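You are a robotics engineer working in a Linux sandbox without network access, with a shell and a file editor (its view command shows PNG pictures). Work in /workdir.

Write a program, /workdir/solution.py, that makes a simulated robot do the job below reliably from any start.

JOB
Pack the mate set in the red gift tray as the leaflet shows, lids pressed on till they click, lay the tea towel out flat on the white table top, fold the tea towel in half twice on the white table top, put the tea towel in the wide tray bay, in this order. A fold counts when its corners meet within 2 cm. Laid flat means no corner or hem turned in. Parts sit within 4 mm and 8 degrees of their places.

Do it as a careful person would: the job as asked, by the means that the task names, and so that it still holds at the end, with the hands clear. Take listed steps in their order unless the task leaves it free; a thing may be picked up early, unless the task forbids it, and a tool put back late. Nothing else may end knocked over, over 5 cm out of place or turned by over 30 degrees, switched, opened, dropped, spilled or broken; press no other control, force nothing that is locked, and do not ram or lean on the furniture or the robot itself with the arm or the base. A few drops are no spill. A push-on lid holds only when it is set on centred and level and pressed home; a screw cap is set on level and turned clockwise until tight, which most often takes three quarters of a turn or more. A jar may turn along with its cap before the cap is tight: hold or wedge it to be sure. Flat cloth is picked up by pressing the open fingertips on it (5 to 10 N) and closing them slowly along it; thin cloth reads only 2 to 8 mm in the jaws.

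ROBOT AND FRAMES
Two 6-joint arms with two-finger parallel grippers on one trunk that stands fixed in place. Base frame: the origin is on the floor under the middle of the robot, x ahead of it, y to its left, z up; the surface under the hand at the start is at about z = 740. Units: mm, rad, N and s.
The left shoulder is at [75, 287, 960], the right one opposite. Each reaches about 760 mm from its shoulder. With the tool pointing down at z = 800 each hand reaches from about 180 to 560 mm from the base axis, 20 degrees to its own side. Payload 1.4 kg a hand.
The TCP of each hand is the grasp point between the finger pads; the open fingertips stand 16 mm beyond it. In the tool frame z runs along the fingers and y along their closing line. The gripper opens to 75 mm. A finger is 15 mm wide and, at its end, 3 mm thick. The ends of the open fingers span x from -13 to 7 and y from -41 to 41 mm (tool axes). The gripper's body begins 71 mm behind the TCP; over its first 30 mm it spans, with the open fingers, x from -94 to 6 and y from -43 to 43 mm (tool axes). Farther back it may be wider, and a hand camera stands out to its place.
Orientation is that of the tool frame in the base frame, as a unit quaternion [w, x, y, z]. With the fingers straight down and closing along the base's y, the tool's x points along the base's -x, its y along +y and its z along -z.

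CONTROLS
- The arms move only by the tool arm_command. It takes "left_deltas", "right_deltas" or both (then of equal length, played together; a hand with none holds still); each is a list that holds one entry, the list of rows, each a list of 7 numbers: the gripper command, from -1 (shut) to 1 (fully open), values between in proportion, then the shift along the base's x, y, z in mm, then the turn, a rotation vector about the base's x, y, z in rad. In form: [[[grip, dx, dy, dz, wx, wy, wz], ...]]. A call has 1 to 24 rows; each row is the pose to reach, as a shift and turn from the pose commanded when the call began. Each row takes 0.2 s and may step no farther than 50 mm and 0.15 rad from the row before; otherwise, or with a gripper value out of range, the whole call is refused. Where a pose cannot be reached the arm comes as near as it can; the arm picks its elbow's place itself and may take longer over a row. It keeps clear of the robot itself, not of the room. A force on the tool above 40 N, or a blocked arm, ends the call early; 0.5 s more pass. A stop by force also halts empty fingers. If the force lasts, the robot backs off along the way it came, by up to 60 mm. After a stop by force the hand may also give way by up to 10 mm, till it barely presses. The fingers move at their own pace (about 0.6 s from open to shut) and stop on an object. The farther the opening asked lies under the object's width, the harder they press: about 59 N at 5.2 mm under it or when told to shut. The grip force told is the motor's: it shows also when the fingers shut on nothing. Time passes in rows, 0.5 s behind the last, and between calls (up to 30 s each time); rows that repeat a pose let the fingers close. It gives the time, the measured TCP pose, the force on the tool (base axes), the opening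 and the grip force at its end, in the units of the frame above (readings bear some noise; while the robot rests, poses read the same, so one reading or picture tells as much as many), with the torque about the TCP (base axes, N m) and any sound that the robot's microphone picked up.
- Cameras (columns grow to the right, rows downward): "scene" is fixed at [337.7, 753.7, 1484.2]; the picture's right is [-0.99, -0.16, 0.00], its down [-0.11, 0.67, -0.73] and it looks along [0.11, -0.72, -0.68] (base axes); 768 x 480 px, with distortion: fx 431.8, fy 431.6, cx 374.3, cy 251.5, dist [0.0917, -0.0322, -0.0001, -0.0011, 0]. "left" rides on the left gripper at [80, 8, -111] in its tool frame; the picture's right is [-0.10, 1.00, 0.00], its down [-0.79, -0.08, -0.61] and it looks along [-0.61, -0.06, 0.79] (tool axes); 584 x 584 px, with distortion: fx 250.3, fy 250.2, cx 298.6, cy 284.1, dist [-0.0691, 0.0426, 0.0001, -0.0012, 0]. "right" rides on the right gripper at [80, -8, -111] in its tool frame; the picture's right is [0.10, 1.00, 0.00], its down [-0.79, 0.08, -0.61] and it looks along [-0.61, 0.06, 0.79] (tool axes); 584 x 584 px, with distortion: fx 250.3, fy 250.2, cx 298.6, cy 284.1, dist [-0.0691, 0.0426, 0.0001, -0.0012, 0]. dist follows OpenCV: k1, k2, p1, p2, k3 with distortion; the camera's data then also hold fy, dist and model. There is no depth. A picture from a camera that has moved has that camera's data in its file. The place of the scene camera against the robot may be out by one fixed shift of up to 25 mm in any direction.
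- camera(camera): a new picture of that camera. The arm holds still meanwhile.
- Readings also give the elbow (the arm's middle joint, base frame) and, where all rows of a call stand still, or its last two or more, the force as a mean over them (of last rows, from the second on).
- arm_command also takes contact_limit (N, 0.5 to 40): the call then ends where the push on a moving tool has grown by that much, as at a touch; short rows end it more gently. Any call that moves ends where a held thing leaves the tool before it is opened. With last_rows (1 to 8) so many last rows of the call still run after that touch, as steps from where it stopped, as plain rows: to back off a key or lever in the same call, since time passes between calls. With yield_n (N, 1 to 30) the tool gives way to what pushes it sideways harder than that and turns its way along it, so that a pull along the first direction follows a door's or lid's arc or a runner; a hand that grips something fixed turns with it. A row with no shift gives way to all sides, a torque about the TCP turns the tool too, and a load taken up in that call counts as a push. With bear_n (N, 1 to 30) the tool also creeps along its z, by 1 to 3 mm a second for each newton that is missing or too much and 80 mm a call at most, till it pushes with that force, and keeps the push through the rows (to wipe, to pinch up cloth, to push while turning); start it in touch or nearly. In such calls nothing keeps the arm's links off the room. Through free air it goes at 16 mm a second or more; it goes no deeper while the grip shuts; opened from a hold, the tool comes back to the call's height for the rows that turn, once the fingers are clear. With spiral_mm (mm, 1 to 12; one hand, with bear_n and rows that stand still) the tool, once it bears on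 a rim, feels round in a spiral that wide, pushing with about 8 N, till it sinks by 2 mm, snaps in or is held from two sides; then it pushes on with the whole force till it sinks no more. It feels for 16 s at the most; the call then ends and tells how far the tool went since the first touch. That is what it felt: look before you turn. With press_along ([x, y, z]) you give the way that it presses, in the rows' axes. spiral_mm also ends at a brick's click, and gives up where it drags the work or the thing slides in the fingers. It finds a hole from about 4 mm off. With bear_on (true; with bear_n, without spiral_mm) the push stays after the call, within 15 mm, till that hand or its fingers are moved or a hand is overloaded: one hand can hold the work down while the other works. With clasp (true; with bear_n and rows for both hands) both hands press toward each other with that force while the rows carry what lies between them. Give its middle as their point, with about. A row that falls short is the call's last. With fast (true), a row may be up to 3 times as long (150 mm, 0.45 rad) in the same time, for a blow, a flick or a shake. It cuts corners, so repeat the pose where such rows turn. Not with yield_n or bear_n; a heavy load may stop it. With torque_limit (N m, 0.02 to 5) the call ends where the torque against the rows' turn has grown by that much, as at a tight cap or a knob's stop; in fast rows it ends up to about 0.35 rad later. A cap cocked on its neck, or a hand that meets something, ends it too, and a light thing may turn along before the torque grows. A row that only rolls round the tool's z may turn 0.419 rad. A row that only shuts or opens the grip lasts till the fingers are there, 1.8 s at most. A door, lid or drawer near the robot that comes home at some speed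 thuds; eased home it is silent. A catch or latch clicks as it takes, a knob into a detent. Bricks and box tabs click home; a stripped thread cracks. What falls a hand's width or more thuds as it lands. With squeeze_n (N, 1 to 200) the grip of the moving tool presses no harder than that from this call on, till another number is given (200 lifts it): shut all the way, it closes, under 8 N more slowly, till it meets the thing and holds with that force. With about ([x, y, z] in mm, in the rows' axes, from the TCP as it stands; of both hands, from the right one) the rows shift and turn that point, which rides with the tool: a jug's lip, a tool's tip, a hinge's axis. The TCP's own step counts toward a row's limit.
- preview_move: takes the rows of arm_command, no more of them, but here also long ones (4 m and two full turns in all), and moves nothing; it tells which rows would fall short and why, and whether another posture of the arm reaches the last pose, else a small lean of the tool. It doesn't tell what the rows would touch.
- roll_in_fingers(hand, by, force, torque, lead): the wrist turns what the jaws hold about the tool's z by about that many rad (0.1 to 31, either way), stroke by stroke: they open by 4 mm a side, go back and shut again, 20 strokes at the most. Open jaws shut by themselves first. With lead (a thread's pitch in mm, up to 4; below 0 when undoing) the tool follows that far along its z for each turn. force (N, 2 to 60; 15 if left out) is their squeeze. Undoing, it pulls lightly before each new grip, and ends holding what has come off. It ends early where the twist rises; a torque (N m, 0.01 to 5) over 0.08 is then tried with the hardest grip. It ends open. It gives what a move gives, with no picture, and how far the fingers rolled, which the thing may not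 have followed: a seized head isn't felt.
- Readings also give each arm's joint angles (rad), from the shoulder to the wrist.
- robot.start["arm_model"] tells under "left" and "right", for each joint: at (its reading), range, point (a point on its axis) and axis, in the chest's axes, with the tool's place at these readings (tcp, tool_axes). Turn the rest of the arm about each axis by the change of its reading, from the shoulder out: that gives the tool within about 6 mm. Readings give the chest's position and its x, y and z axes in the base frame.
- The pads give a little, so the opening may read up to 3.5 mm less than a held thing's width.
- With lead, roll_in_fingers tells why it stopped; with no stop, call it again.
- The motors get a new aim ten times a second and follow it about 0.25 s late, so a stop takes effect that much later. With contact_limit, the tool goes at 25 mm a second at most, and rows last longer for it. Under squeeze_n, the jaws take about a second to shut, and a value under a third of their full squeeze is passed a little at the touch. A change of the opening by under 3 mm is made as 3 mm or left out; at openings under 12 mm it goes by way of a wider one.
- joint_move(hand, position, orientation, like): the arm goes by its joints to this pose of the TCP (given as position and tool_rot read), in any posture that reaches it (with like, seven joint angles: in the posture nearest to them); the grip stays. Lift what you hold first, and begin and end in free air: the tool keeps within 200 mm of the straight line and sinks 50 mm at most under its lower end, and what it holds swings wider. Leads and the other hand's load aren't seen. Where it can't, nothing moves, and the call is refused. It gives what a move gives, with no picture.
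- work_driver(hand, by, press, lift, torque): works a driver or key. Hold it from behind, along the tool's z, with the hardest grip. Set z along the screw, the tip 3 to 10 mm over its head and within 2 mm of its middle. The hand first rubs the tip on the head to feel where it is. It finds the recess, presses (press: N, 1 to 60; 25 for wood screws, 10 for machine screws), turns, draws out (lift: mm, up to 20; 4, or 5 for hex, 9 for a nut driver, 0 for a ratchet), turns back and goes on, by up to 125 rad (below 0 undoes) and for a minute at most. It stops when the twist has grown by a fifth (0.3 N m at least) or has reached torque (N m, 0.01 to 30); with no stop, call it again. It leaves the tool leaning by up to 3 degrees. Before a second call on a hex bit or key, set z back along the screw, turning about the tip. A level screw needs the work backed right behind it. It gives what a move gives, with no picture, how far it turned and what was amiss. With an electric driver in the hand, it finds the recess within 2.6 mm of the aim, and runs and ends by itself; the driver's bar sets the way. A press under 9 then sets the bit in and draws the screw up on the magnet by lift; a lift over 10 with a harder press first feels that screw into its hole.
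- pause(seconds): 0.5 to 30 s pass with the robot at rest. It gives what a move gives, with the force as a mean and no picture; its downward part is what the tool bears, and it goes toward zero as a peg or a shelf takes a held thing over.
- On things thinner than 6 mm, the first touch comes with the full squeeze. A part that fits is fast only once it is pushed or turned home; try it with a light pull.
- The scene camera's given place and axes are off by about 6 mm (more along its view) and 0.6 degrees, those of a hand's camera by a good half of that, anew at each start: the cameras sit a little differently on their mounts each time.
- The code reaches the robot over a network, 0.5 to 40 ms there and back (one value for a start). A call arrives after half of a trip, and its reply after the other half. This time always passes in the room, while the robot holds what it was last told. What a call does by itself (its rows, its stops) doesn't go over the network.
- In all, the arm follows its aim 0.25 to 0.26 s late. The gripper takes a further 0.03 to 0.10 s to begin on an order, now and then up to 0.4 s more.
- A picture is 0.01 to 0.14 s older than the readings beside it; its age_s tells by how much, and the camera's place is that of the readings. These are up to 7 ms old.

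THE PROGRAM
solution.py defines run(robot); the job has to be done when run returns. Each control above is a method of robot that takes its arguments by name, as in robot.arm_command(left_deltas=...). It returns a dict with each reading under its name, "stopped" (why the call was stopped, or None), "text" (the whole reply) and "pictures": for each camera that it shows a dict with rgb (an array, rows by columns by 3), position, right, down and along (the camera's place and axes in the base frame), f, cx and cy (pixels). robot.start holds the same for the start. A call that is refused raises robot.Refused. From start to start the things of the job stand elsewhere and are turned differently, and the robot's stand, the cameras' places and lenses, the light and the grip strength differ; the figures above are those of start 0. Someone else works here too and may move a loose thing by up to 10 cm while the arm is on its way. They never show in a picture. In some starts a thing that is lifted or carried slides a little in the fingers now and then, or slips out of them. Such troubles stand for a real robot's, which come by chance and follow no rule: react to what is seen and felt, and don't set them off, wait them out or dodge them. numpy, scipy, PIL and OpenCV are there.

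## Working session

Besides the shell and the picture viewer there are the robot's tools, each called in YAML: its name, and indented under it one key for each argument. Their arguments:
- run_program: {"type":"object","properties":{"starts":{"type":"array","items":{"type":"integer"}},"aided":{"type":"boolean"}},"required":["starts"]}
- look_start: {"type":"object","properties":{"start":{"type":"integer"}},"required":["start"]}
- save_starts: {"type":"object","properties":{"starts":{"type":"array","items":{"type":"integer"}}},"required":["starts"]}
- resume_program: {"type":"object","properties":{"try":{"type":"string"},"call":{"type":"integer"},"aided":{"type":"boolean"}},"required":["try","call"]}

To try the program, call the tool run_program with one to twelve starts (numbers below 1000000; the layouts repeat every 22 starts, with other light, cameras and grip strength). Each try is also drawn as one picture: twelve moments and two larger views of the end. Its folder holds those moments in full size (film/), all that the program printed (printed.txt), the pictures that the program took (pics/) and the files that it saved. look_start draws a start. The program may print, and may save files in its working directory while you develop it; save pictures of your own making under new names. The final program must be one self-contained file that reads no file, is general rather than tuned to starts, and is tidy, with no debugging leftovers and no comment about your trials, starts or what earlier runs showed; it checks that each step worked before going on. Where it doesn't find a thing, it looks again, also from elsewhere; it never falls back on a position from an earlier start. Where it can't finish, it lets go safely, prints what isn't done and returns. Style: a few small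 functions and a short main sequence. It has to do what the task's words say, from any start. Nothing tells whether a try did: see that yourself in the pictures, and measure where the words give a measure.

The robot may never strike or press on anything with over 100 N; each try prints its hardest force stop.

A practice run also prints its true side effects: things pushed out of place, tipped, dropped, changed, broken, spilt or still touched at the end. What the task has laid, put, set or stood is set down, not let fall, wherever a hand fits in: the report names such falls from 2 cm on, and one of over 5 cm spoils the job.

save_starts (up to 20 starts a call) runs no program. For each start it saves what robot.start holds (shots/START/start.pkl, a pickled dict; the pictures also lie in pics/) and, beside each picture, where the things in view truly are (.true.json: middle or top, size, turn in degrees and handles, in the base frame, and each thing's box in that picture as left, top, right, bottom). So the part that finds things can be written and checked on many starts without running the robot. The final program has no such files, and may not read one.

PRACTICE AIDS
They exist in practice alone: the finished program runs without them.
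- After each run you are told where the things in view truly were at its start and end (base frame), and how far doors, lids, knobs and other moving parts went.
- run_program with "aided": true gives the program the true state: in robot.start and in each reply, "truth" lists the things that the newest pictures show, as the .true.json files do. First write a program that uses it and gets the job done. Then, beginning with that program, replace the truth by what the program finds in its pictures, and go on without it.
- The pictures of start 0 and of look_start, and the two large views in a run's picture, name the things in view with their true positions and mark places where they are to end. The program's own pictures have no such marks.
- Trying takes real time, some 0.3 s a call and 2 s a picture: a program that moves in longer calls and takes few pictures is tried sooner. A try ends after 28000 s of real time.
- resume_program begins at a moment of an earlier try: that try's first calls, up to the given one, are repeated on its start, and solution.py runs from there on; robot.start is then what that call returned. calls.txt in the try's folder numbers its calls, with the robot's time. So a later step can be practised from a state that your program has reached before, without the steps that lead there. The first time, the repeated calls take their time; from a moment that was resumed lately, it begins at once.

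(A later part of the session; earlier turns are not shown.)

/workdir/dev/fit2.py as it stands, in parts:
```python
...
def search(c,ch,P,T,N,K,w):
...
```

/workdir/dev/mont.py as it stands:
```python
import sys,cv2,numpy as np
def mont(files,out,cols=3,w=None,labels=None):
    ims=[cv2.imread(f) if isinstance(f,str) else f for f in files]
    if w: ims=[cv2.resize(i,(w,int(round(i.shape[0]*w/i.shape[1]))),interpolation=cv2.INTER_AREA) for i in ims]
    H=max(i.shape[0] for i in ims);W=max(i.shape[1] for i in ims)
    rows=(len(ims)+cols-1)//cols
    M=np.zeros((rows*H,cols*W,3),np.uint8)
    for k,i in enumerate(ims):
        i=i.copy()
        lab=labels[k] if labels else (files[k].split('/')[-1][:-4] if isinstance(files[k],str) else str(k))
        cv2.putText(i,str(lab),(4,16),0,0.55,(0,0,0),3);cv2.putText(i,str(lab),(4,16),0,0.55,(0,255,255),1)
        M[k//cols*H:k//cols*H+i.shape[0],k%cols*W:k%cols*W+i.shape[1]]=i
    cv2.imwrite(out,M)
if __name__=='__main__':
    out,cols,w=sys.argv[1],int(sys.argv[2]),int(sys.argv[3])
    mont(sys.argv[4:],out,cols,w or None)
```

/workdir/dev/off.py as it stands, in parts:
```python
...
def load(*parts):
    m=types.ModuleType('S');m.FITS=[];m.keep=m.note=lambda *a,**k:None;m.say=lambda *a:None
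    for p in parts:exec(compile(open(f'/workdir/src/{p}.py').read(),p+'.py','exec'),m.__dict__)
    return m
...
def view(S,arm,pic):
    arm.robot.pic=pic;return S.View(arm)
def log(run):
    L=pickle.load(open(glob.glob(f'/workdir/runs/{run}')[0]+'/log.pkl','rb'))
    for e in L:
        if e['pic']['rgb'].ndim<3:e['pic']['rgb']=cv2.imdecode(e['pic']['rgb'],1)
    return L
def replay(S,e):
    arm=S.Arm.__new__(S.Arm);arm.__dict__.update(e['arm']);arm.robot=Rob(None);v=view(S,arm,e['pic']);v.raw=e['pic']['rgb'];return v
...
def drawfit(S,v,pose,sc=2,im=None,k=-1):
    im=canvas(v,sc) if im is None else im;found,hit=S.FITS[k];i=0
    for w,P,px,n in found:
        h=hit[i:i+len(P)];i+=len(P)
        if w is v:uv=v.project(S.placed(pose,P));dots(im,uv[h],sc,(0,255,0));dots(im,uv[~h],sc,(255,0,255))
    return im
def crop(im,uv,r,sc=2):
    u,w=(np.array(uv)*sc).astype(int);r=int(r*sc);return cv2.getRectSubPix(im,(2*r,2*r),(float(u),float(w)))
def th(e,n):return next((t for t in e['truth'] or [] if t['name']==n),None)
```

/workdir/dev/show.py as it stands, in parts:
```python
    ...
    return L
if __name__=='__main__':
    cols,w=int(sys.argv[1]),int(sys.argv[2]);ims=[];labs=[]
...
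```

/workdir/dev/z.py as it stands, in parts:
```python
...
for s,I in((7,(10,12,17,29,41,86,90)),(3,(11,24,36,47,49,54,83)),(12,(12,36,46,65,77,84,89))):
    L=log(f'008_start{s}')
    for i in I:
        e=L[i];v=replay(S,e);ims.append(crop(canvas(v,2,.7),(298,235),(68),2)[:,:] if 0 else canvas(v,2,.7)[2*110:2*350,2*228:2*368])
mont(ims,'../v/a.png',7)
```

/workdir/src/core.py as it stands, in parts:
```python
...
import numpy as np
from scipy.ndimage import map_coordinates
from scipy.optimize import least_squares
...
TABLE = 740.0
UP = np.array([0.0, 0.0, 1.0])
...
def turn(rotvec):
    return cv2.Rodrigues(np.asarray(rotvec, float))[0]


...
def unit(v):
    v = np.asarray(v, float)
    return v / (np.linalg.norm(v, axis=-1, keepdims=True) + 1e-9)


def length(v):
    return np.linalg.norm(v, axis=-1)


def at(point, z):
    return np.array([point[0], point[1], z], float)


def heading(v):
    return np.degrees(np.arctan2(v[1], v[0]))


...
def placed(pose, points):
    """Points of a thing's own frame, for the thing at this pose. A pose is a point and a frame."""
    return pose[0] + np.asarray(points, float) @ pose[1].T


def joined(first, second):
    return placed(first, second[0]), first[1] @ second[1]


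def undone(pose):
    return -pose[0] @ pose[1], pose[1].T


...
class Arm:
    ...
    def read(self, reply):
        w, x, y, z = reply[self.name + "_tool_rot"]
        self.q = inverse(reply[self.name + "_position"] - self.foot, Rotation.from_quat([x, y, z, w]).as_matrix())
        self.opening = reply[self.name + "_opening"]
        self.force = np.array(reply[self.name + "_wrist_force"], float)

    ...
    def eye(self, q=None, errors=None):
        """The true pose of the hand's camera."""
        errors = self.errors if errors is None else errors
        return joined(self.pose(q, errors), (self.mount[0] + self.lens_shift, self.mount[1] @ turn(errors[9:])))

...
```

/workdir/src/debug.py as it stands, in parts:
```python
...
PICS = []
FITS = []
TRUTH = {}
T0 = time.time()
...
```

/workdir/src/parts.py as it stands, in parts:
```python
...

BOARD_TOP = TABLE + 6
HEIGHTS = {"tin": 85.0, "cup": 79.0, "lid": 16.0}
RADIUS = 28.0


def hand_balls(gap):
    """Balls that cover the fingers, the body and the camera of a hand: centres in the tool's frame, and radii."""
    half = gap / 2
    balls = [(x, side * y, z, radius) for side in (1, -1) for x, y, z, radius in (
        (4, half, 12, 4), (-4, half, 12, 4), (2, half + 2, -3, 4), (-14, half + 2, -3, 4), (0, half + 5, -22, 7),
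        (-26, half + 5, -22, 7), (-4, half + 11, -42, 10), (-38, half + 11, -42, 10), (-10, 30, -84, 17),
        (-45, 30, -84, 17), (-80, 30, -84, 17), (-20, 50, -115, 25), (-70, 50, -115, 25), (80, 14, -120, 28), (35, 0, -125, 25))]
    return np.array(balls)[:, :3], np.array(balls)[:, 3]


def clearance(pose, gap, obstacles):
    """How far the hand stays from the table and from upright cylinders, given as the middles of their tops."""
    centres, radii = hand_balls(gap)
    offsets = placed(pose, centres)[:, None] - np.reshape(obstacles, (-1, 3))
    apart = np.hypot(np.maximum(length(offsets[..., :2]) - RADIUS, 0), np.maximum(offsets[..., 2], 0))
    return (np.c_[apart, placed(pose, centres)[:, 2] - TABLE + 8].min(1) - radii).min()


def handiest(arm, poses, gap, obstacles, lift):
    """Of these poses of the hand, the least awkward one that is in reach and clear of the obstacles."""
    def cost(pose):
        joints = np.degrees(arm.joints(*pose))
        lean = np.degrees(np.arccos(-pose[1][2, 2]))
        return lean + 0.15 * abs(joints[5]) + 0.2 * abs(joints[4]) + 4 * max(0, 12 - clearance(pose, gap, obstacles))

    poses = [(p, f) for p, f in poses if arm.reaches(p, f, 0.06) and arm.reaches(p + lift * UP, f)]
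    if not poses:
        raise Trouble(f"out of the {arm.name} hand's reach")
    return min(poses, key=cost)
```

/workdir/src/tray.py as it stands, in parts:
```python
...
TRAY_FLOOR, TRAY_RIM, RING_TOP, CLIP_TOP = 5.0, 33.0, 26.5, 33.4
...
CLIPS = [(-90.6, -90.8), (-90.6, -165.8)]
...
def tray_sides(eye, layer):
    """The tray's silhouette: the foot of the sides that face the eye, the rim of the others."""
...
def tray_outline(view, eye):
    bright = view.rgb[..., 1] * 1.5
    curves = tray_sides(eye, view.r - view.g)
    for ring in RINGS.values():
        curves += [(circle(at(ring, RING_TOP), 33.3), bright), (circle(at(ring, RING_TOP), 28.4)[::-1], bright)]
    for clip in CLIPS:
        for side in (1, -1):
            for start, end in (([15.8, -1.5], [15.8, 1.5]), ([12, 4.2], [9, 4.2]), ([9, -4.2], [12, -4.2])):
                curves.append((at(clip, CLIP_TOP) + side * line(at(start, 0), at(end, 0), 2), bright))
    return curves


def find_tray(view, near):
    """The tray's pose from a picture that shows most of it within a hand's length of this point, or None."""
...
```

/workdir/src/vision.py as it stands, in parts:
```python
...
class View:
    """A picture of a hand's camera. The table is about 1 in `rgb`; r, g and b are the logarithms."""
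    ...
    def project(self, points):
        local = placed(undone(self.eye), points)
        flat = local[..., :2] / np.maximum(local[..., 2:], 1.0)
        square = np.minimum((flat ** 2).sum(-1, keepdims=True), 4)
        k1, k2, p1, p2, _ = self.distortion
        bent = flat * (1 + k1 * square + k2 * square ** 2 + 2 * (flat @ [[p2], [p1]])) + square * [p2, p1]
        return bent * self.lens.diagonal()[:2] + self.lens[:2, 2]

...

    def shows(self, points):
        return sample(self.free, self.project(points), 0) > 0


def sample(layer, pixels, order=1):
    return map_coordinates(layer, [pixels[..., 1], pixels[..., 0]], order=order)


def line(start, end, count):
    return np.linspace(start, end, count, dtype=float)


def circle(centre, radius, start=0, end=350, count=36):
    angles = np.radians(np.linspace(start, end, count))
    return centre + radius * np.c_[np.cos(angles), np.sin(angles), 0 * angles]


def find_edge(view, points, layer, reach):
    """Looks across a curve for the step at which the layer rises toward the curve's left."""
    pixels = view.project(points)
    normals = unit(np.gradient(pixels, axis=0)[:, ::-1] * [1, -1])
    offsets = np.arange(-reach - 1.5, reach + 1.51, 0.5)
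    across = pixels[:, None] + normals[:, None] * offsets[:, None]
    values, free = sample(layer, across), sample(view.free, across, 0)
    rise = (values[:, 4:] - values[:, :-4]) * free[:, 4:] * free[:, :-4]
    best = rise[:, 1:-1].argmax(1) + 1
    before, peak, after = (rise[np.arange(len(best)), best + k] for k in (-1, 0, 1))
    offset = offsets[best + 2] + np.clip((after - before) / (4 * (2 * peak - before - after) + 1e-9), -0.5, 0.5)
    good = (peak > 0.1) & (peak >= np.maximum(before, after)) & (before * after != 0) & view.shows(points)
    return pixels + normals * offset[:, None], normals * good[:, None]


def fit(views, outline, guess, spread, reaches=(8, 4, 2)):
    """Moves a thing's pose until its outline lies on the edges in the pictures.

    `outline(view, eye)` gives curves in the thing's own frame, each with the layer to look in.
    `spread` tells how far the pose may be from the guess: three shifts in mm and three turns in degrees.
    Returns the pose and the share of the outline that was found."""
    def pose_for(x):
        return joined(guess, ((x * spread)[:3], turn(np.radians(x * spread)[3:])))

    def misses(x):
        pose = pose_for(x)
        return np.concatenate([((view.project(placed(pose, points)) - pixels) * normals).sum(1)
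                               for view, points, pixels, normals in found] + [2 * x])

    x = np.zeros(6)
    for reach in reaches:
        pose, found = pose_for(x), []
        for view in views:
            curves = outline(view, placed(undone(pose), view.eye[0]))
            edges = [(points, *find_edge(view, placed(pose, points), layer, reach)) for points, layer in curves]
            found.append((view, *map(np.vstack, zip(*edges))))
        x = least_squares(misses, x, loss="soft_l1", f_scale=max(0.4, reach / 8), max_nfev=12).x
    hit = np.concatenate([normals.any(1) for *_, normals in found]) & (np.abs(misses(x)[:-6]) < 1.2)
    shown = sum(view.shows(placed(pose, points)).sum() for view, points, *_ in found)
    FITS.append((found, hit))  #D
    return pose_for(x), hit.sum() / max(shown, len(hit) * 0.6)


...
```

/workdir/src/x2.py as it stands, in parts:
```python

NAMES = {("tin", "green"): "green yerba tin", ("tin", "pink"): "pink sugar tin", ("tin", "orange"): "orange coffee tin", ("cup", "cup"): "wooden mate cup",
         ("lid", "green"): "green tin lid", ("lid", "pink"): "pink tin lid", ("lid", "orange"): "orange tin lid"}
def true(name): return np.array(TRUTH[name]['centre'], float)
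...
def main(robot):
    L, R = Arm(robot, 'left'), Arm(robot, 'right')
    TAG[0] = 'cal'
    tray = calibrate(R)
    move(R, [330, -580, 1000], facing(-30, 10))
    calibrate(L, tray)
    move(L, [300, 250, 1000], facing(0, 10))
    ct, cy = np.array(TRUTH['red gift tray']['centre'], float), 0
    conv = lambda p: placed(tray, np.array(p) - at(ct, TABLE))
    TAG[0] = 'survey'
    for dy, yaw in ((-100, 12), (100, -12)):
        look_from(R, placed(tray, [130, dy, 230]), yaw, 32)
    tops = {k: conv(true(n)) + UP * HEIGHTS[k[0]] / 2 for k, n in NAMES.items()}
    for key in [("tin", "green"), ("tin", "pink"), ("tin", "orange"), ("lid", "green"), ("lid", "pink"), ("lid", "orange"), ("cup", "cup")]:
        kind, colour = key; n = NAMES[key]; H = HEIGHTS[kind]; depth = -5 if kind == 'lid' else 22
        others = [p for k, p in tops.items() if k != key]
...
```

View /workdir/v/a.png

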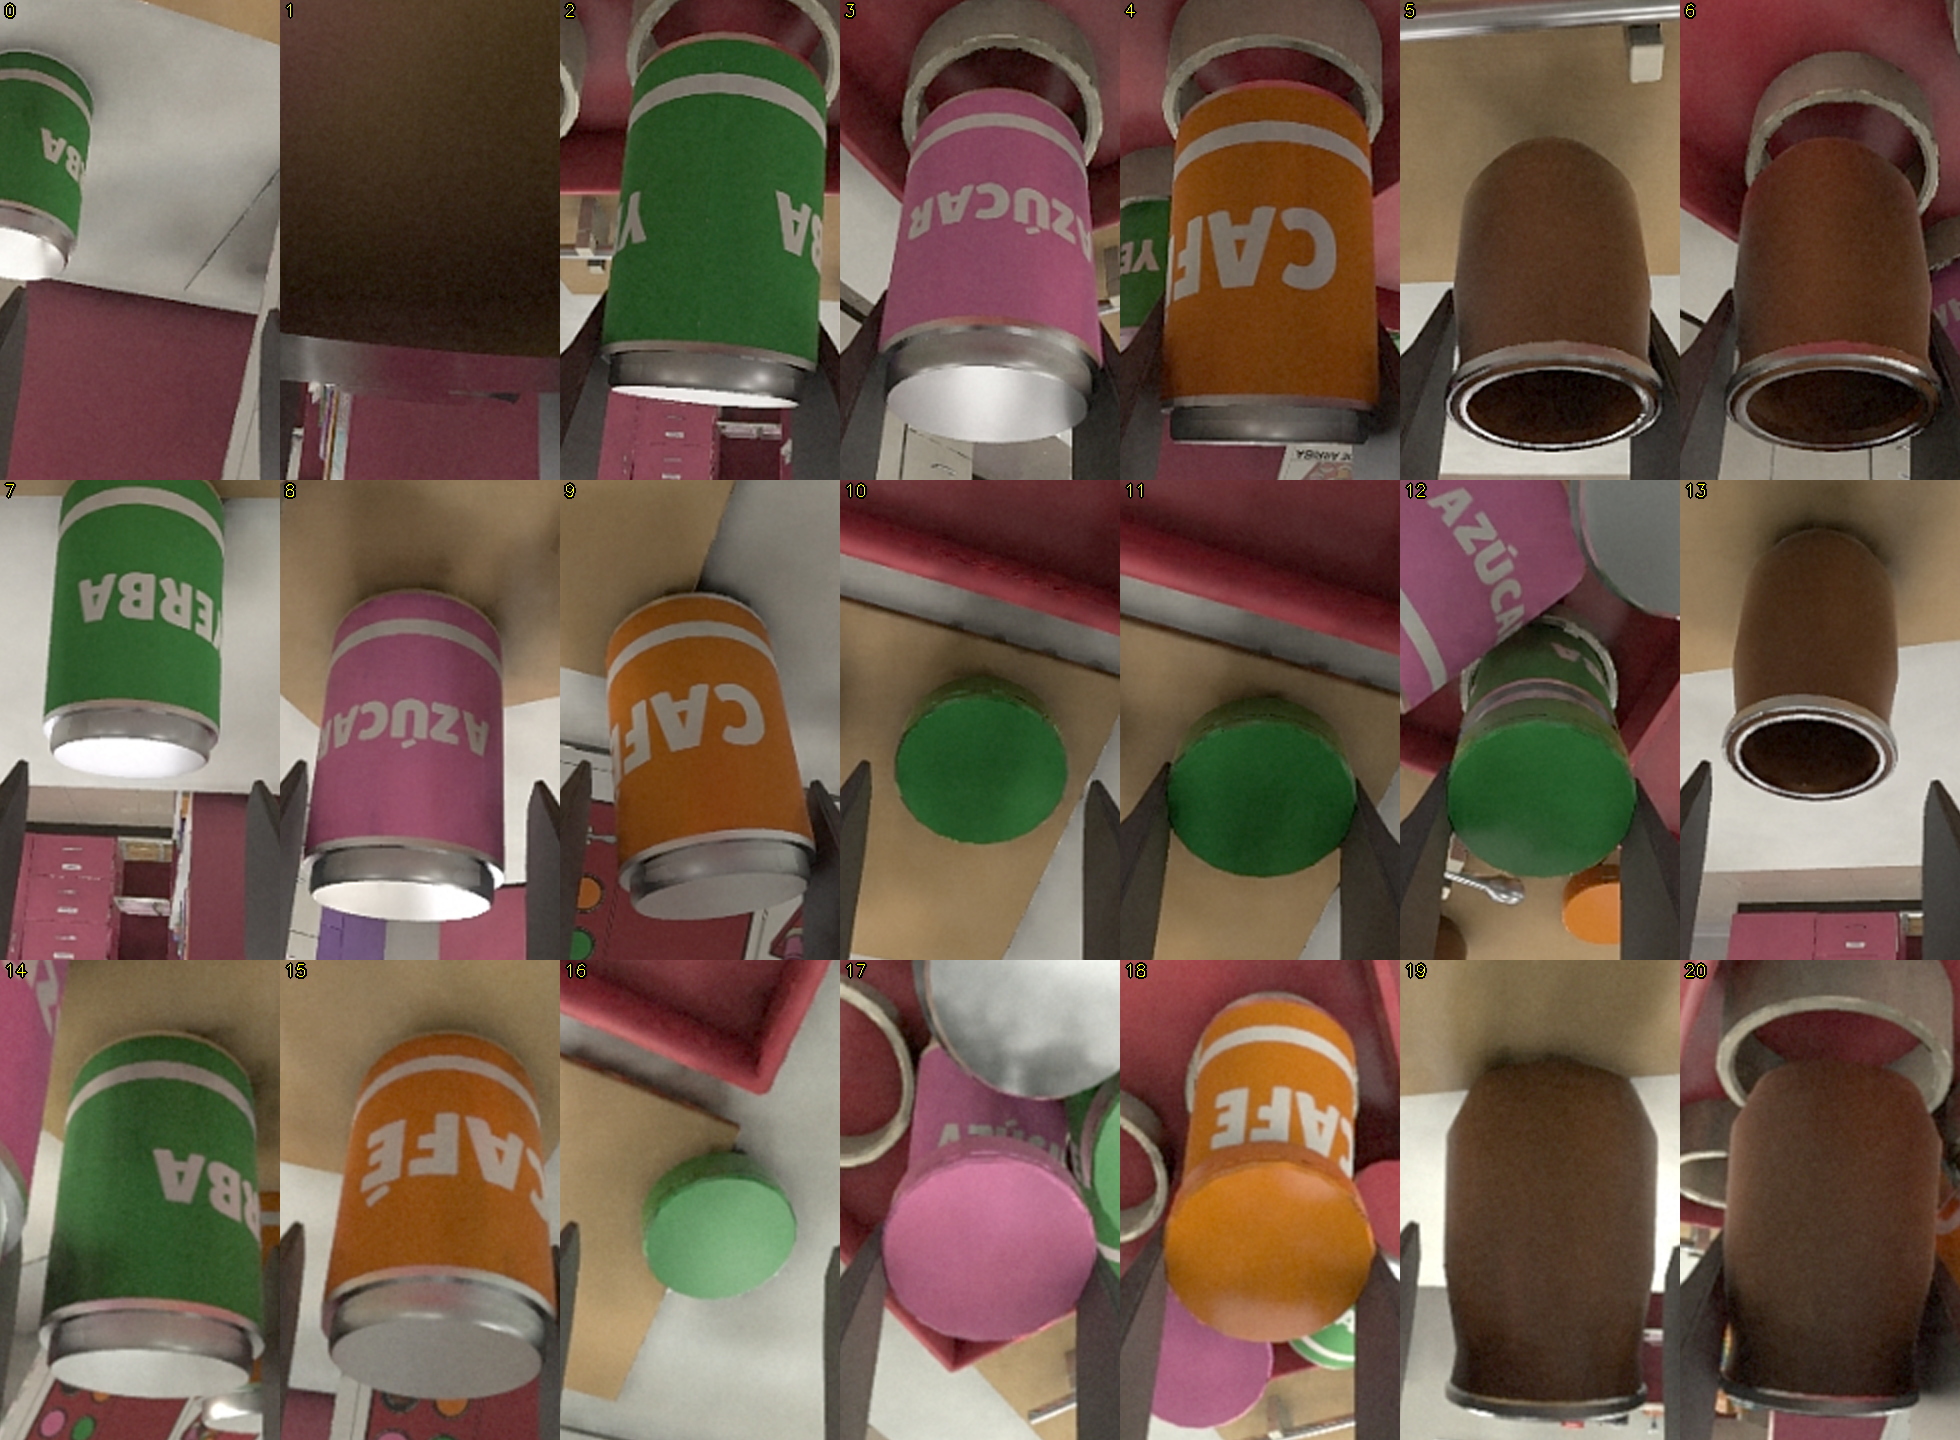

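```bash
cd /workdir/dev && cat > c1.py <<'E'
from off import *
import re
S=load('core','vision','tray')
np.set_printoptions(precision=2)
def frame(run):
    t=open(glob.glob(f'/workdir/runs/{run}')[0]+'/log.txt').read();m=re.search(r'^cal \[([^\]]*)\]',t,re.M);return np.array(m.group(1).split(),float)
N={'green yerba tin':('tin','green'),'pink sugar tin':('tin','pink'),'orange coffee tin':('tin','orange'),'wooden mate cup':('cup','cup'),'green tin lid':('lid','green'),'pink tin lid':('lid','pink'),'orange tin lid':('lid','orange')}
def data(run):
    L=log(run);est=frame(run);t0=next(th(e,'red gift tray') for e in L if th(e,'red gift tray'))['centre']
    for e in L:e['d']=est-S.at(t0,740)
    return L
if __name__=='__main__':
  C={};im=np.full((600,900,3),255,np.uint8)
  for s in(0,3,7,12):
    for e in data(f'008_start{s}')[8:]:
        if not e['tag'].startswith(('survey','hover','near','up','done')):continue
        v=replay(S,e)
        for t in e['truth']:
            if t['name'] in N and t['tilt']<12:
                c=t['centre']+e['d'];u=S.unit(S.at(v.eye[0]-c,0));k=N[t['name']]
                P=c+np.array([u*27+[0,0,z] for z in(-15,15,20)]) if k[0]!='lid' else S.circle(c+[0,0,8],12,count=6)
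                if v.shows(P).all():
                    uv=v.project(P);C.setdefault(k,[]).append([np.median(S.sample(l,uv)) for l in(v.r-v.g,v.g-v.b,v.r)])
            if t['name']=='mate set board':
                P=np.array([t['centre']+e['d']+[-72,y,-12] for y in(-190,-30,60,130)])
                if v.shows(P).all():C.setdefault(('board',),[]).append([np.median(S.sample(l,v.project(P))) for l in(v.r-v.g,v.g-v.b,v.r)])
        sub=(v.free>0)&(np.random.rand(584,584)<.004)
        for a,b,c in zip((v.r-v.g)[sub],(v.g-v.b)[sub],v.raw[sub]):cv2.circle(im,(int(450+a*250),int(430-b*200)),1,tuple(int(x) for x in c[::-1]),-1)
  for k,c in C.items():print(k,len(c),np.percentile(c,[8,50,92],axis=0).T.round(2).tolist())
  for a in np.arange(-1.5,2.1,.5):cv2.line(im,(int(450+a*250),0),(int(450+a*250),600),(200,200,200));cv2.line(im,(0,int(430-a*200)),(900,int(430-a*200)),(200,200,200))
  cv2.imwrite('../v/a.png',im)
E
python3 c1.py
```

```text
('tin', 'green') 41 [[-0.89, -0.69, -0.35], [0.67, 0.81, 0.91], [-1.97, -1.8, -1.46]]
('tin', 'pink') 36 [[0.75, 0.84, 0.94], [-0.43, -0.4, -0.32], [-0.55, -0.41, -0.24]]
('tin', 'orange') 41 [[0.44, 0.8, 0.87], [0.5, 1.38, 1.55], [-0.7, -0.47, -0.35]]
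('cup', 'cup') 61 [[0.47, 0.57, 0.66], [0.27, 0.52, 0.64], [-1.42, -1.21, -0.95]]
('lid', 'green') 30 [[-1.03, -0.75, -0.42], [0.36, 0.67, 0.85], [-1.8, -1.26, -0.66]]
('lid', 'pink') 55 [[0.38, 0.58, 0.74], [-0.45, -0.36, -0.23], [-0.27, 0.08, 0.24]]
('lid', 'orange') 62 [[0.42, 0.56, 0.69], [0.31, 0.55, 1.48], [-0.4, 0.1, 0.21]]
('board',) 19 [[0.23, 0.25, 1.23], [-0.2, 0.32, 0.41], [-0.89, -0.4, -0.18]]
```

View /workdir/v/a.png

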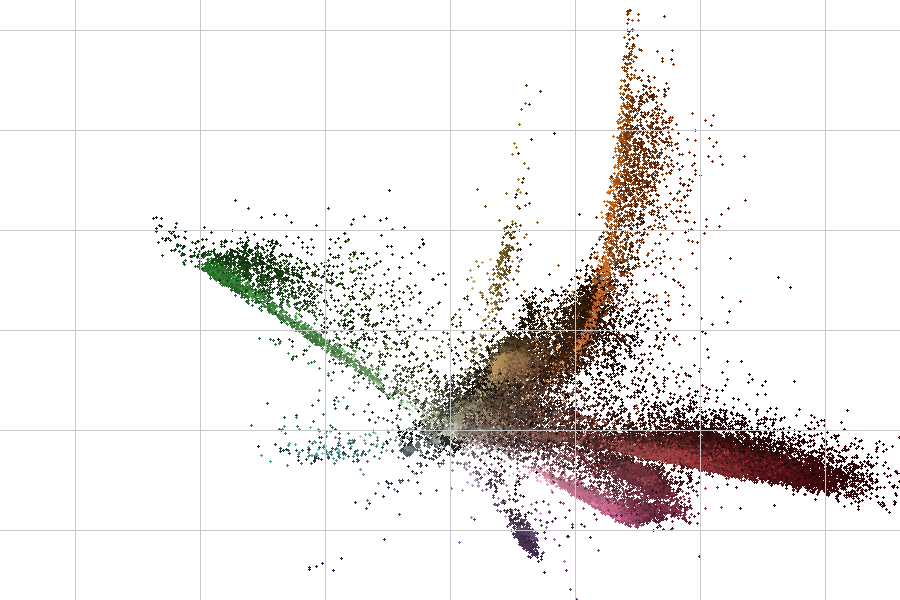

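```bash
cd /workdir && python3 - <<'E'
s=open('src/vision.py').read()
i=s.index("    values, free = sample(layer, across)");j=s.index("def fit(")
s=s[:i]+'''    values, free = sample(layer, across), sample(view.free, across, 0)
    colours = np.dstack([sample(view.rgb[..., channel], across) for channel in range(3)])
    rise = (values[:, 4:] - values[:, :-4]) * free[:, 4:] * free[:, :-4]
    change = length(colours[:, 4:] - colours[:, :-4])
    near = np.abs(np.arange(rise.shape[1]) - rise.argmax(1)[:, None]) <= 2
    best, each = (change * near)[:, 1:-1].argmax(1) + 1, np.arange(len(points))
    before, peak, after = (change[each, best + k] for k in (-1, 0, 1))
    offset = offsets[best + 2] + np.clip((after - before) / (4 * (2 * peak - before - after) + 1e-9), -0.25, 0.25)
    good = (rise[each, best] > 0.1) & (free[each, best - 1] * free[each, best + 5] > 0) & view.shows(points)
    return pixels + normals * offset[:, None], normals * good[:, None]


'''+s[j:]
s=s.replace('''def line(''','''def ramp(value, low, high):
    return np.clip((value - low) / (high - low), 0, 1)


def line(''')
s=s.replace('''    def shows(''','''    def hide(self, points):
        """Leaves out the part of the picture that the hull of these points covers."""
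        ahead = points[placed(undone(self.eye), points)[:, 2] > 15]
        if len(ahead):
            cv2.fillConvexPoly(self.free, cv2.convexHull(np.int32(self.project(ahead))), 0)

    def shows(''')
open('src/vision.py','w').write(s)
s=open('src/parts.py').read()
i=s.index("BOARD_TOP");j=s.index("def hand_balls")
s=s[:i]+'''BOARD_TOP = TABLE + 6
RADIUS = 27.5
HEIGHTS = {"tin": 85.0, "cup": 79.0, "lid": 16.0}
LABEL_EDGES = np.array([2.0, 12.0, 17.0, 74.0])
CUP_PROFILE = np.array([[1.0, 6, 14, 24, 36, 50, 62, 72], [17, 21, 25, 27, 27.5, 27, 25.5, 23.5]])
CUP_RIM = np.array([74.0, 24.5, 79, 21.5])
LID_SIZE = np.array([28.0, 0.5, 15.5])


def paint(view, colour):
    """How much each pixel looks like this colour of the set, from 0 to 1."""
    red, yellow = view.r - view.g, view.g - view.b
    if colour == "green":
        return ramp(-red, 0.0, 0.45) * ramp(yellow, 0, 0.2)
    if colour == "pink":
        return ramp(-yellow - 0.25 * red, -0.01, 0.13) * ramp(red, 0.1, 0.3)
    warm = ramp(red, 0.28, 0.48) * ramp(yellow, 0.05, 0.3)
    glowing = np.maximum(ramp(view.r, -0.9, -0.5), ramp(yellow, 0.8, 1.1))
    return warm * (glowing if colour == "orange" else 1 - glowing)


def flanks(heights, radii, eye):
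    """Where the silhouette of a turned shape touches it: the angle from the eye's side, and both curves."""
    off = np.arccos(np.clip((radii - np.gradient(radii, heights) * (heights - eye[2])) / length(eye[:2]), -1, 1))
    angles = np.arctan2(eye[1], eye[0]) + np.array([off, -off])
    right, left = np.dstack([radii * np.cos(angles), radii * np.sin(angles), [heights] * 2])
    return np.degrees(off), [right, left[::-1]]


def part_outline(kind, colour):
    def outline(view, eye):
        layer, front = paint(view, colour), heading(eye)

        def arc(height, radius, half, middle=front):
            return circle(height * UP, radius, middle - half, middle + half, 16)

        if kind == "tin":
            off, curves = flanks(np.linspace(20, 70, 14), np.full(14, RADIUS), eye)
            curves += [arc(height, RADIUS, 0.85 * off[0])[::(-1) ** k] for k, height in enumerate(LABEL_EDGES)]
        elif kind == "lid":
            off = np.degrees(np.arccos(min(1, LID_SIZE[0] / length(eye[:2]))))
            curves = [arc(LID_SIZE[1], LID_SIZE[0], off), arc(LID_SIZE[2], LID_SIZE[0], 90 - off / 2, front + 90 + off / 2),
                      arc(LID_SIZE[2], LID_SIZE[0], 90 - off / 2, front - 90 - off / 2)]
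        else:
            heights = np.linspace(1, 70, 24)
            radii = CubicSpline(*CUP_PROFILE)(heights)
            off, curves = flanks(heights, radii, eye)
            curves += [arc(heights[0], radii[0], off[0]), arc(*CUP_RIM[:2], 55)[::-1]]
            return [(points, layer) for points in curves] + [(circle(CUP_RIM[2] * UP, CUP_RIM[3]), -view.g)]
        return [(points, layer) for points in curves]

    return outline


def spot(view, kind, colour, near, reach):
    """The pose of an upright part that stands within reach of a point, or None."""
    steps = np.arange(-reach, reach + 1, 4.0)
    spots = at(near, BOARD_TOP) + np.stack(np.meshgrid(steps, steps, [0]), -1).reshape(-1, 3)
    front = unit((view.eye[0] - spots) * [1, 1, 0])
    axes = np.stack([front, np.cross(UP, front), 0 * front + UP], 1)
    if kind == "lid":
        inside = np.vstack([circle(16 * UP, 20, 0, 315, 8), circle(6 * UP, 26, -40, 40, 3), [[0, 0, 16]]])
        outside = np.vstack([circle(16 * UP, 38, 90, 270, 7), circle(0 * UP, 38, -60, 60, 5)])
    else:
        inside = np.vstack([circle(height * UP, 24, -55, 55, 3) for height in (9, 25, 58, 68)])
        outside = [[0, y, z] for y in (-38, 38) for z in (20, 40, 60)] + [[42, -15, 0], [42, 15, 0], [-40, 0, 90]]
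    layer = (paint(view, colour) - 0.3) * view.free
    score = [sample(layer, view.project(spots[:, None] + np.array(points) @ axes)).mean(1) for points in (inside, outside)]
    score = score[0] - score[1]
    guess = spots[score.argmax()], np.eye(3)
    pose, share = fit([view], part_outline(kind, colour), guess, [10, 10, 2, 4, 4, 0], (8, 5, 3, 2))
    SCORE[:] = score.max(), share  #D
    return pose if score.max() > 0.45 and share > 0.5 else None


'''+s[j:]
open('src/parts.py','w').write(s)
s=open('src/core.py').read()
s=s.replace("from scipy.ndimage","from scipy.interpolate import CubicSpline\nfrom scipy.ndimage")
open('src/core.py','w').write(s)
s=open('dev/off.py').read()
s=s.replace("m.FITS=[];","m.FITS=[];m.SCORE=[0,0];")
open('dev/off.py','w').write(s)
s=open('src/debug.py').read()
s=s.replace("FITS = []","FITS = []\nSCORE = [0, 0]")
open('src/debug.py','w').write(s)
E
cd dev; cat > g1.py <<'E'
from c1 import *
S=load('core','vision','tray','parts')
np.set_printoptions(precision=1)
O={'tin':[],'cup':[],'lid':[]}
for s in(0,3,7,12):
    for e in data(f'008_start{s}')[8:]:
        if not e['tag'].startswith(('hover','near','at','up')):continue
        v=replay(S,e)
        for t in e['truth']:
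            if t['name'] in N and t['tilt']<1 and t['centre'][0]>500 and t['foot_top_z'][0]==746:
                k=N[t['name']];c=S.at(t['centre']+e['d'],746)
                if S.length(c-v.eye[0])<260 and v.shows(S.circle(c+[0,0,10],30)).all() and (k[0]=='lid' or v.shows(c[None]+[0,0,60]).all()):O[k[0]].append([v,k,(c,np.eye(3)),c])
def get(kind):return {'tin':S.LABEL_EDGES,'cup':np.r_[S.CUP_PROFILE[1],S.CUP_RIM],'lid':S.LID_SIZE}[kind].copy()
def put(kind,x):
    if kind=='tin':S.LABEL_EDGES=x
    elif kind=='lid':S.LID_SIZE=x
    else:S.CUP_PROFILE[1]=x[:8];S.CUP_RIM=x[8:]
ims=[]
pc=S.paint;cache={}
def paint(v,c):
    if (id(v),c) not in cache:cache[id(v),c]=pc(v,c)
    return cache[id(v),c]
S.paint=paint
for kind,E in O.items():
    E=E[:45]
    for it in range(5):
        x0=get(kind);A=np.eye(len(x0))*.5;b=np.zeros(len(x0));Q=[]
        for o in E:
            v,k,p,c=o;ol=S.part_outline(*k);p,q=S.fit([v],ol,(S.at(p[0],746),np.eye(3)),[10,10,1,.5,.5,0],(8,4,3) if it<2 else (3,2));o[2]=p;Q.append(q)
            if q<.4:continue
            _,P,px,n=S.FITS[-1][0][0];eye=S.placed(S.undone(p),v.eye[0])
            def f(x):
                put(kind,x0+x[3:]);P=np.vstack([c[0] for c in ol(v,eye)]);return np.r_[((v.project(S.placed(p,P)+x[:3])-px)*n).sum(1),(p[0][2]+x[2]-746)*2]
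            z=np.zeros(3+len(x0));r0=f(z);J=np.array([(f(d*.01)-r0)/.01 for d in np.eye(len(z))]).T;f(z)
            w=1/(1+(r0/1.)**2);w[-1]=1;H=J.T@(J*w[:,None]);g=J.T@(w*r0);T=H[3:,:3]@np.linalg.inv(H[:3,:3]);A+=H[3:,3:]-T@H[:3,3:];b+=g[3:]-T@g[:3]
        put(kind,x0-np.linalg.solve(A,b))
    d=np.array([o[2][0]-o[3] for o in E]);print(kind,len(E),get(kind).tolist().__repr__() and get(kind),'share',np.percentile(Q,[10,50]).round(2).tolist(),np.median(d,0),d.std(0))
    for o in E[::len(E)//6][:6]:
        v,k,p,c=o;p,q=S.fit([v],S.part_outline(*k),p,[10,10,1,.5,.5,0],(3,2));ims.append(crop(drawfit(S,v,p),v.project(p[0]+[0,0,S.HEIGHTS[kind]/2]),80))
mont(ims,'../v/a.png',6)
E
python3 g1.py
```

```text
tin 33 [ 5.3 13.7 19.5 77. ] share [0.67, 0.86] [-0.8 -0.  -0.1] [1.  2.2 1.3]
cup 19 [19.  21.8 25.4 25.8 26.4 24.6 23.  23.6 76.  26.  80.2 21.2] share [0.47, 0.59] [-3.4  0.5  0. ] [2.  2.6 1.6]
lid 45 [26.6  3.5 18.3] share [0.26, 0.81] [-4.7  2.6 -0.1] [2.9 2.6 1.8]
```

View /workdir/v/a.png

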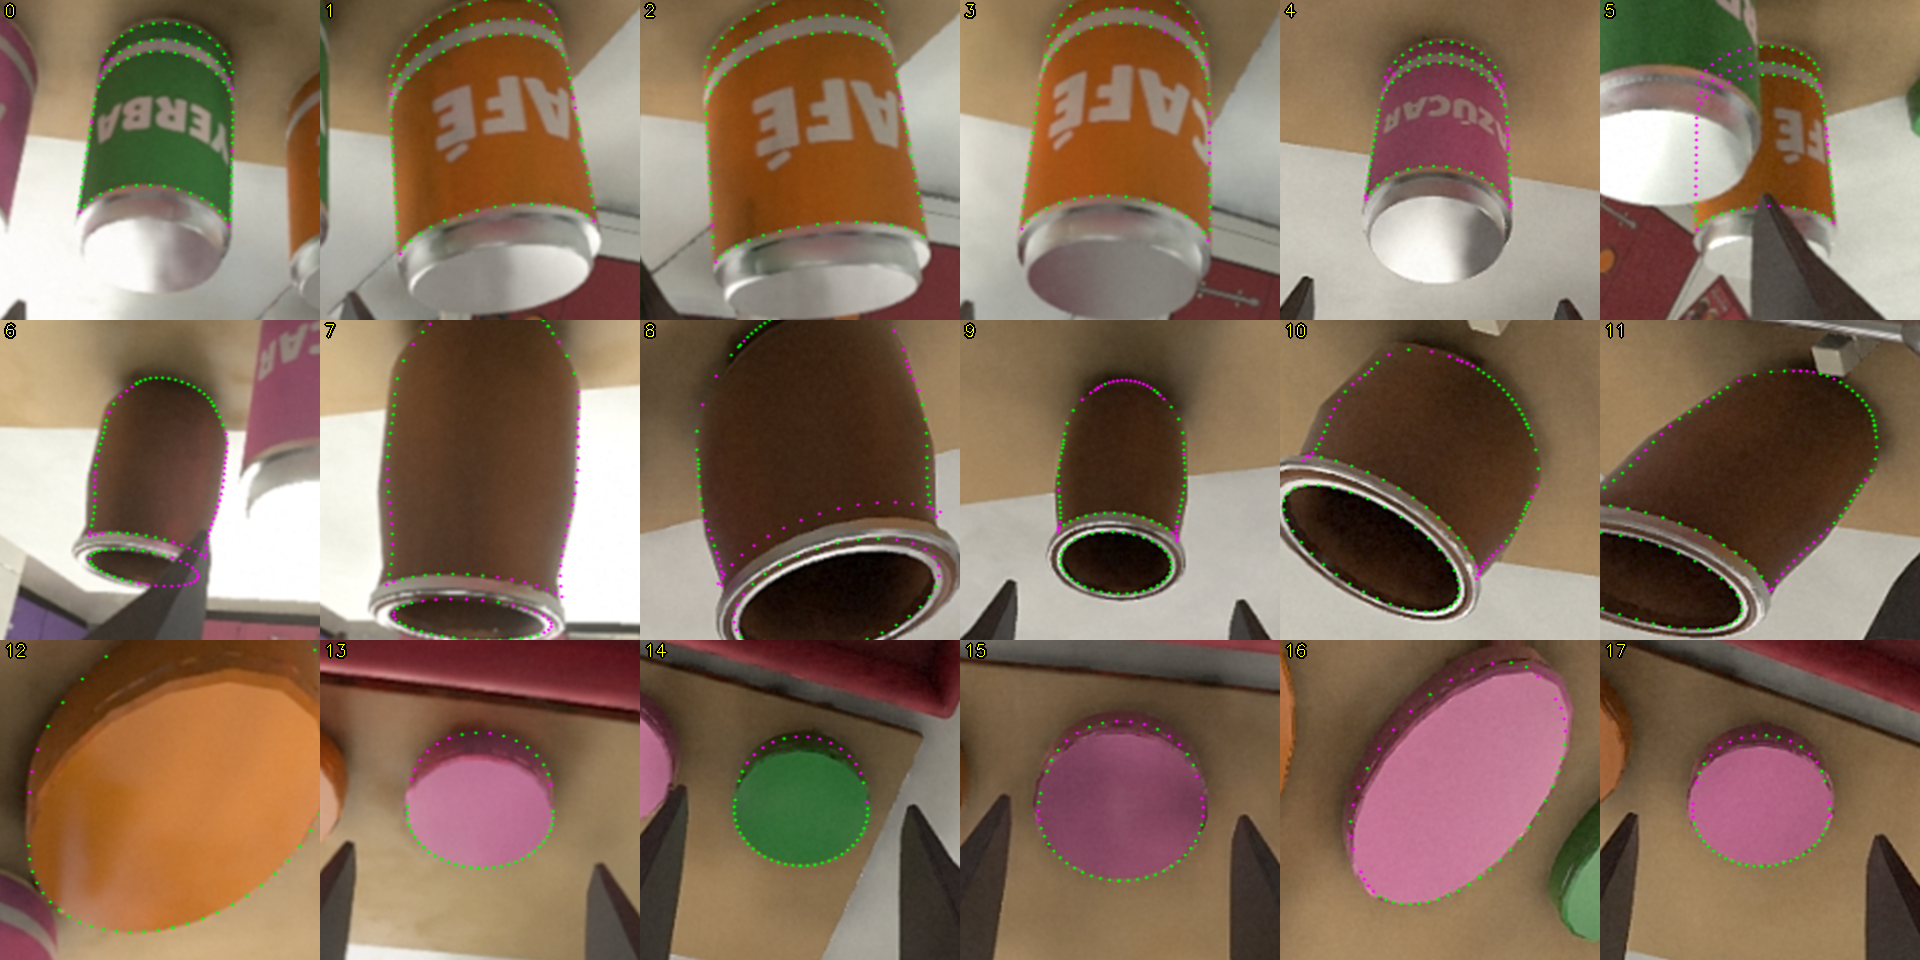

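```bash
cd /workdir && python3 - <<'E'
s=open('src/parts.py').read()
s=s.replace('''LID_SIZE = np.array([28.0, 0.5, 15.5])
''','''LID_SIZE = np.array([28.0, 0.5, 15.5, 27, 16, 26])
TINTS = {"green": (-1, 1, 0), "pink": (-0.25, -0.75, 1), "orange": (0.5, 0.5, -1), "cup": (-0.8, 0.7, -0.7)}
''')
s=s.replace('''def part_outline(kind, colour):
    def outline(view, eye):
        layer, front = paint(view, colour), heading(eye)
''','''def part_outline(kind, colour):
    def outline(view, eye):
        layer, front = view.tint(TINTS[colour]), heading(eye)
''')
s=s.replace('''arc(LID_SIZE[2], LID_SIZE[0], 90 - off / 2, front + 90 + off / 2),
                      arc(LID_SIZE[2], LID_SIZE[0], 90 - off / 2, front - 90 - off / 2)]
''','''arc(LID_SIZE[2], LID_SIZE[3], 90 - off / 2, front + 90 + off / 2),
                      arc(LID_SIZE[2], LID_SIZE[3], 90 - off / 2, front - 90 - off / 2)]
            return [(points, layer) for points in curves] + [(arc(LID_SIZE[4], LID_SIZE[5], 0.8 * off), view.g)]
''')
open('src/parts.py','w').write(s)
s=open('src/vision.py').read()
s=s.replace('''    def hide(''','''    def tint(self, weights):
        return weights[0] * self.r + weights[1] * self.g + weights[2] * self.b

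    def hide(''')
open('src/vision.py','w').write(s)
s=open('dev/g1.py').read()
s=s.replace("pc=S.paint;cache={}","pc=S.View.tint;cache={}").replace("S.paint=paint","S.View.tint=paint").replace("(S.at(p[0],746),np.eye(3))","(S.at(p[0],748.5),np.eye(3))").replace("x[2]-746)","x[2]-748.5)").replace("it<2 else","it<3 else")
open('dev/g1.py','w').write(s)
E
cd dev; python3 g1.py
```

```text
tin 33 [ 3.2 11.9 17.5 74.8] share [0.53, 0.65] [-1.3  0.1  2.3] [1.  2.1 1.2]
cup 19 [20.4 23.1 25.8 26.3 26.4 26.  24.  24.3 73.6 25.2 78.1 20.9] share [0.46, 0.76] [-6.6  2.3  2.8] [1.9 3.2 1.4]
lid 45 [27.9 -6.  10.3 28.  10.2 27.3] share [0.5, 0.84] [-1.1  1.7  2.5] [1.5 2.3 0.9]
```

View /workdir/v/a.png

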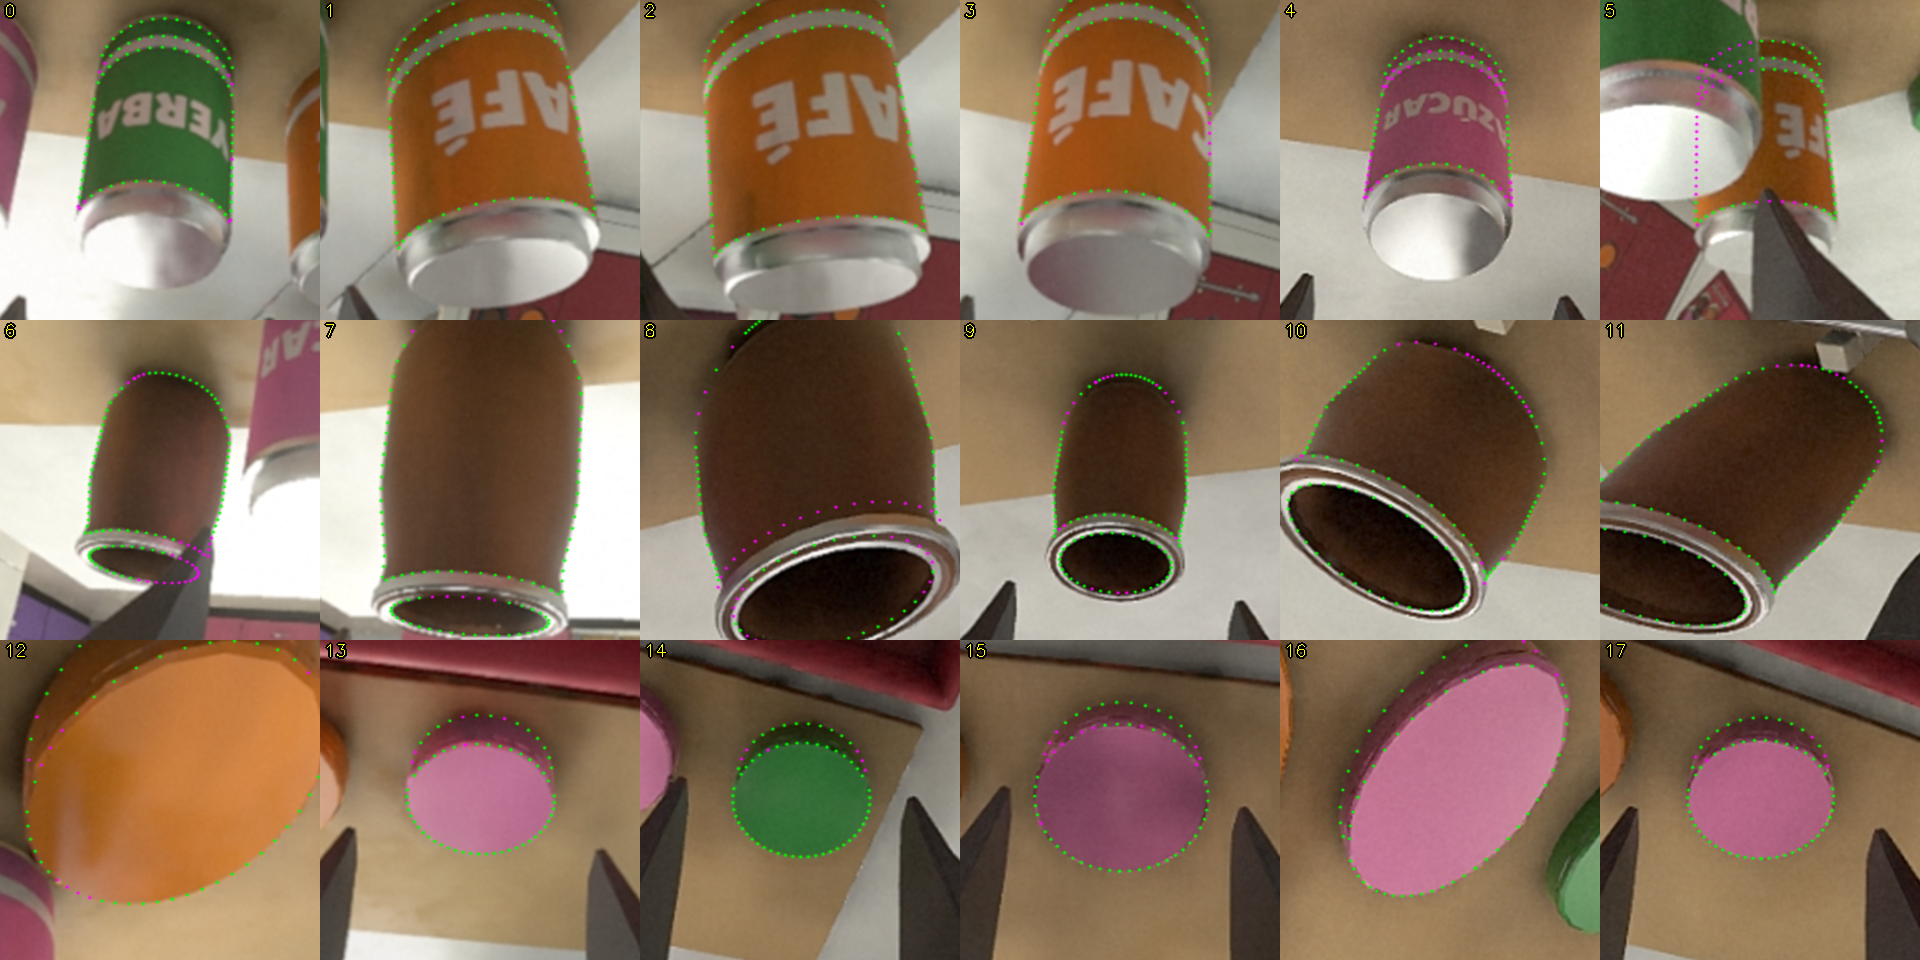

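```bash
cd /workdir && python3 - <<'E'
s=open('src/tray.py').read()
s=s.replace('''        curves += [(circle(at(ring, RING_TOP), 33.3), bright), (circle(at(ring, RING_TOP), 28.4)[::-1], bright)]
''','''        front, top = heading(eye[:2] - ring), at(ring, RING_TOP)
        curves += [(circle(top, RING_SIZE[0]), bright), (circle(top, RING_SIZE[1])[::-1], bright),
                   (circle(at(ring, TRAY_FLOOR), RING_SIZE[0], front - 60, front + 60, 10), -red)]
''')
s=s.replace('''    bright = view.rgb[..., 1] * 1.5
    curves = tray_sides(eye, view.r - view.g)''','''    bright, red = view.rgb[..., 1] * 1.5, view.r - view.g
    curves = tray_sides(eye, red)''')
s=s.replace("CLIPS = ","RING_SIZE = 33.3, 28.4\nCLIPS = ")
open('src/tray.py','w').write(s)
E
cd dev; cat > g2.py <<'E'
from c1 import *
S=load('core','vision','tray','parts')
np.set_printoptions(precision=2)
def get():
    r=S.RINGS;return np.array([r['orange'][0],r['green'][0],r['green'][1],r['pink'][1],*S.RING_SIZE,S.RING_TOP,S.TRAY_RIM,S.CLIP_TOP,S.CLIPS[0][0],S.CLIPS[0][1],S.CLIPS[1][1],S.TRAY_FLOOR])
def put(x):
    S.RINGS={'green':(x[1],x[2]),'pink':(x[1],x[3]),'orange':(x[0],x[2]),'cup':(x[0],x[3])};S.RING_SIZE=x[4:6];S.RING_TOP,S.TRAY_RIM,S.CLIP_TOP=x[6:9];S.CLIPS=[(x[9],x[10]),(x[9],x[11])];S.TRAY_FLOOR=x[12]
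E=[]
for s in(0,3,7,12):
    for e in log(f'008_start{s}')[:8]+[e for e in log(f'007_start{s}') if e['cam']=='right']:
        v=replay(S,e);p=S.find_tray(v,np.array([330,-340,740.]))
        if p:E.append([v,p])
for it in range(4):
    x0=get();A=np.eye(len(x0))*.1;b=np.zeros(len(x0));Q=[]
    for o in E:
        v,p=o;p,q=S.fit([v],S.tray_outline,p,[30,30,30,5,5,5],(3,2));o[1]=p;Q.append(q)
        _,P,px,n=S.FITS[-1][0][0];eye=S.placed(S.undone(p),v.eye[0]);w=types.SimpleNamespace(rgb=np.zeros((1,1,3)),r=0,g=0)
        def f(x):
            put(x0+x[6:]);P=np.vstack([c[0] for c in S.tray_outline(w,eye)]);return ((v.project(S.placed(S.joined(p,(x[:3],S.turn(x[3:6]/200))),P))-px)*n).sum(1)
        z=np.zeros(6+len(x0));r0=f(z);J=np.array([(f(d*.01)-r0)/.01 for d in np.eye(len(z))]).T;f(z)
        w=1/(1+(r0/.7)**2);H=J.T@(J*w[:,None]);g=J.T@(w*r0);T=H[6:,:6]@np.linalg.inv(H[:6,:6]);A+=H[6:,6:]-T@H[:6,6:];b+=g[6:]-T@g[:6]
    put(x0-np.linalg.solve(A,b));print(len(E),get(),np.percentile(Q,[10,50]))
v,p=E[3];p,q=S.fit([v],S.tray_outline,p,[30,30,30,5,5,5],(3,2));a=drawfit(S,v,p,3)[:900]
cv2.imwrite('../v/a.png',a)
E
python3 g2.py
```

```text
55 [   4.15   94.18  -82.37 -166.19   33.16   28.25   25.43   30.46   32.32  -90.36  -90.5  -165.41    4.25] [0.75 0.88]
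55 [   4.55   94.62  -82.23 -165.99   33.14   28.22   25.65   30.19   32.45  -90.09  -90.36 -165.26    4.56] [0.77 0.9 ]
55 [   4.84   94.96  -82.14 -165.9    33.15   28.21   26.15   30.5    32.88  -89.9   -90.28 -165.18    5.1 ] [0.77 0.91]
55 [   5.01   95.18  -82.09 -165.86   33.17   28.22   26.69   30.97   33.36  -89.82  -90.23 -165.15    5.65] [0.77 0.93]
```

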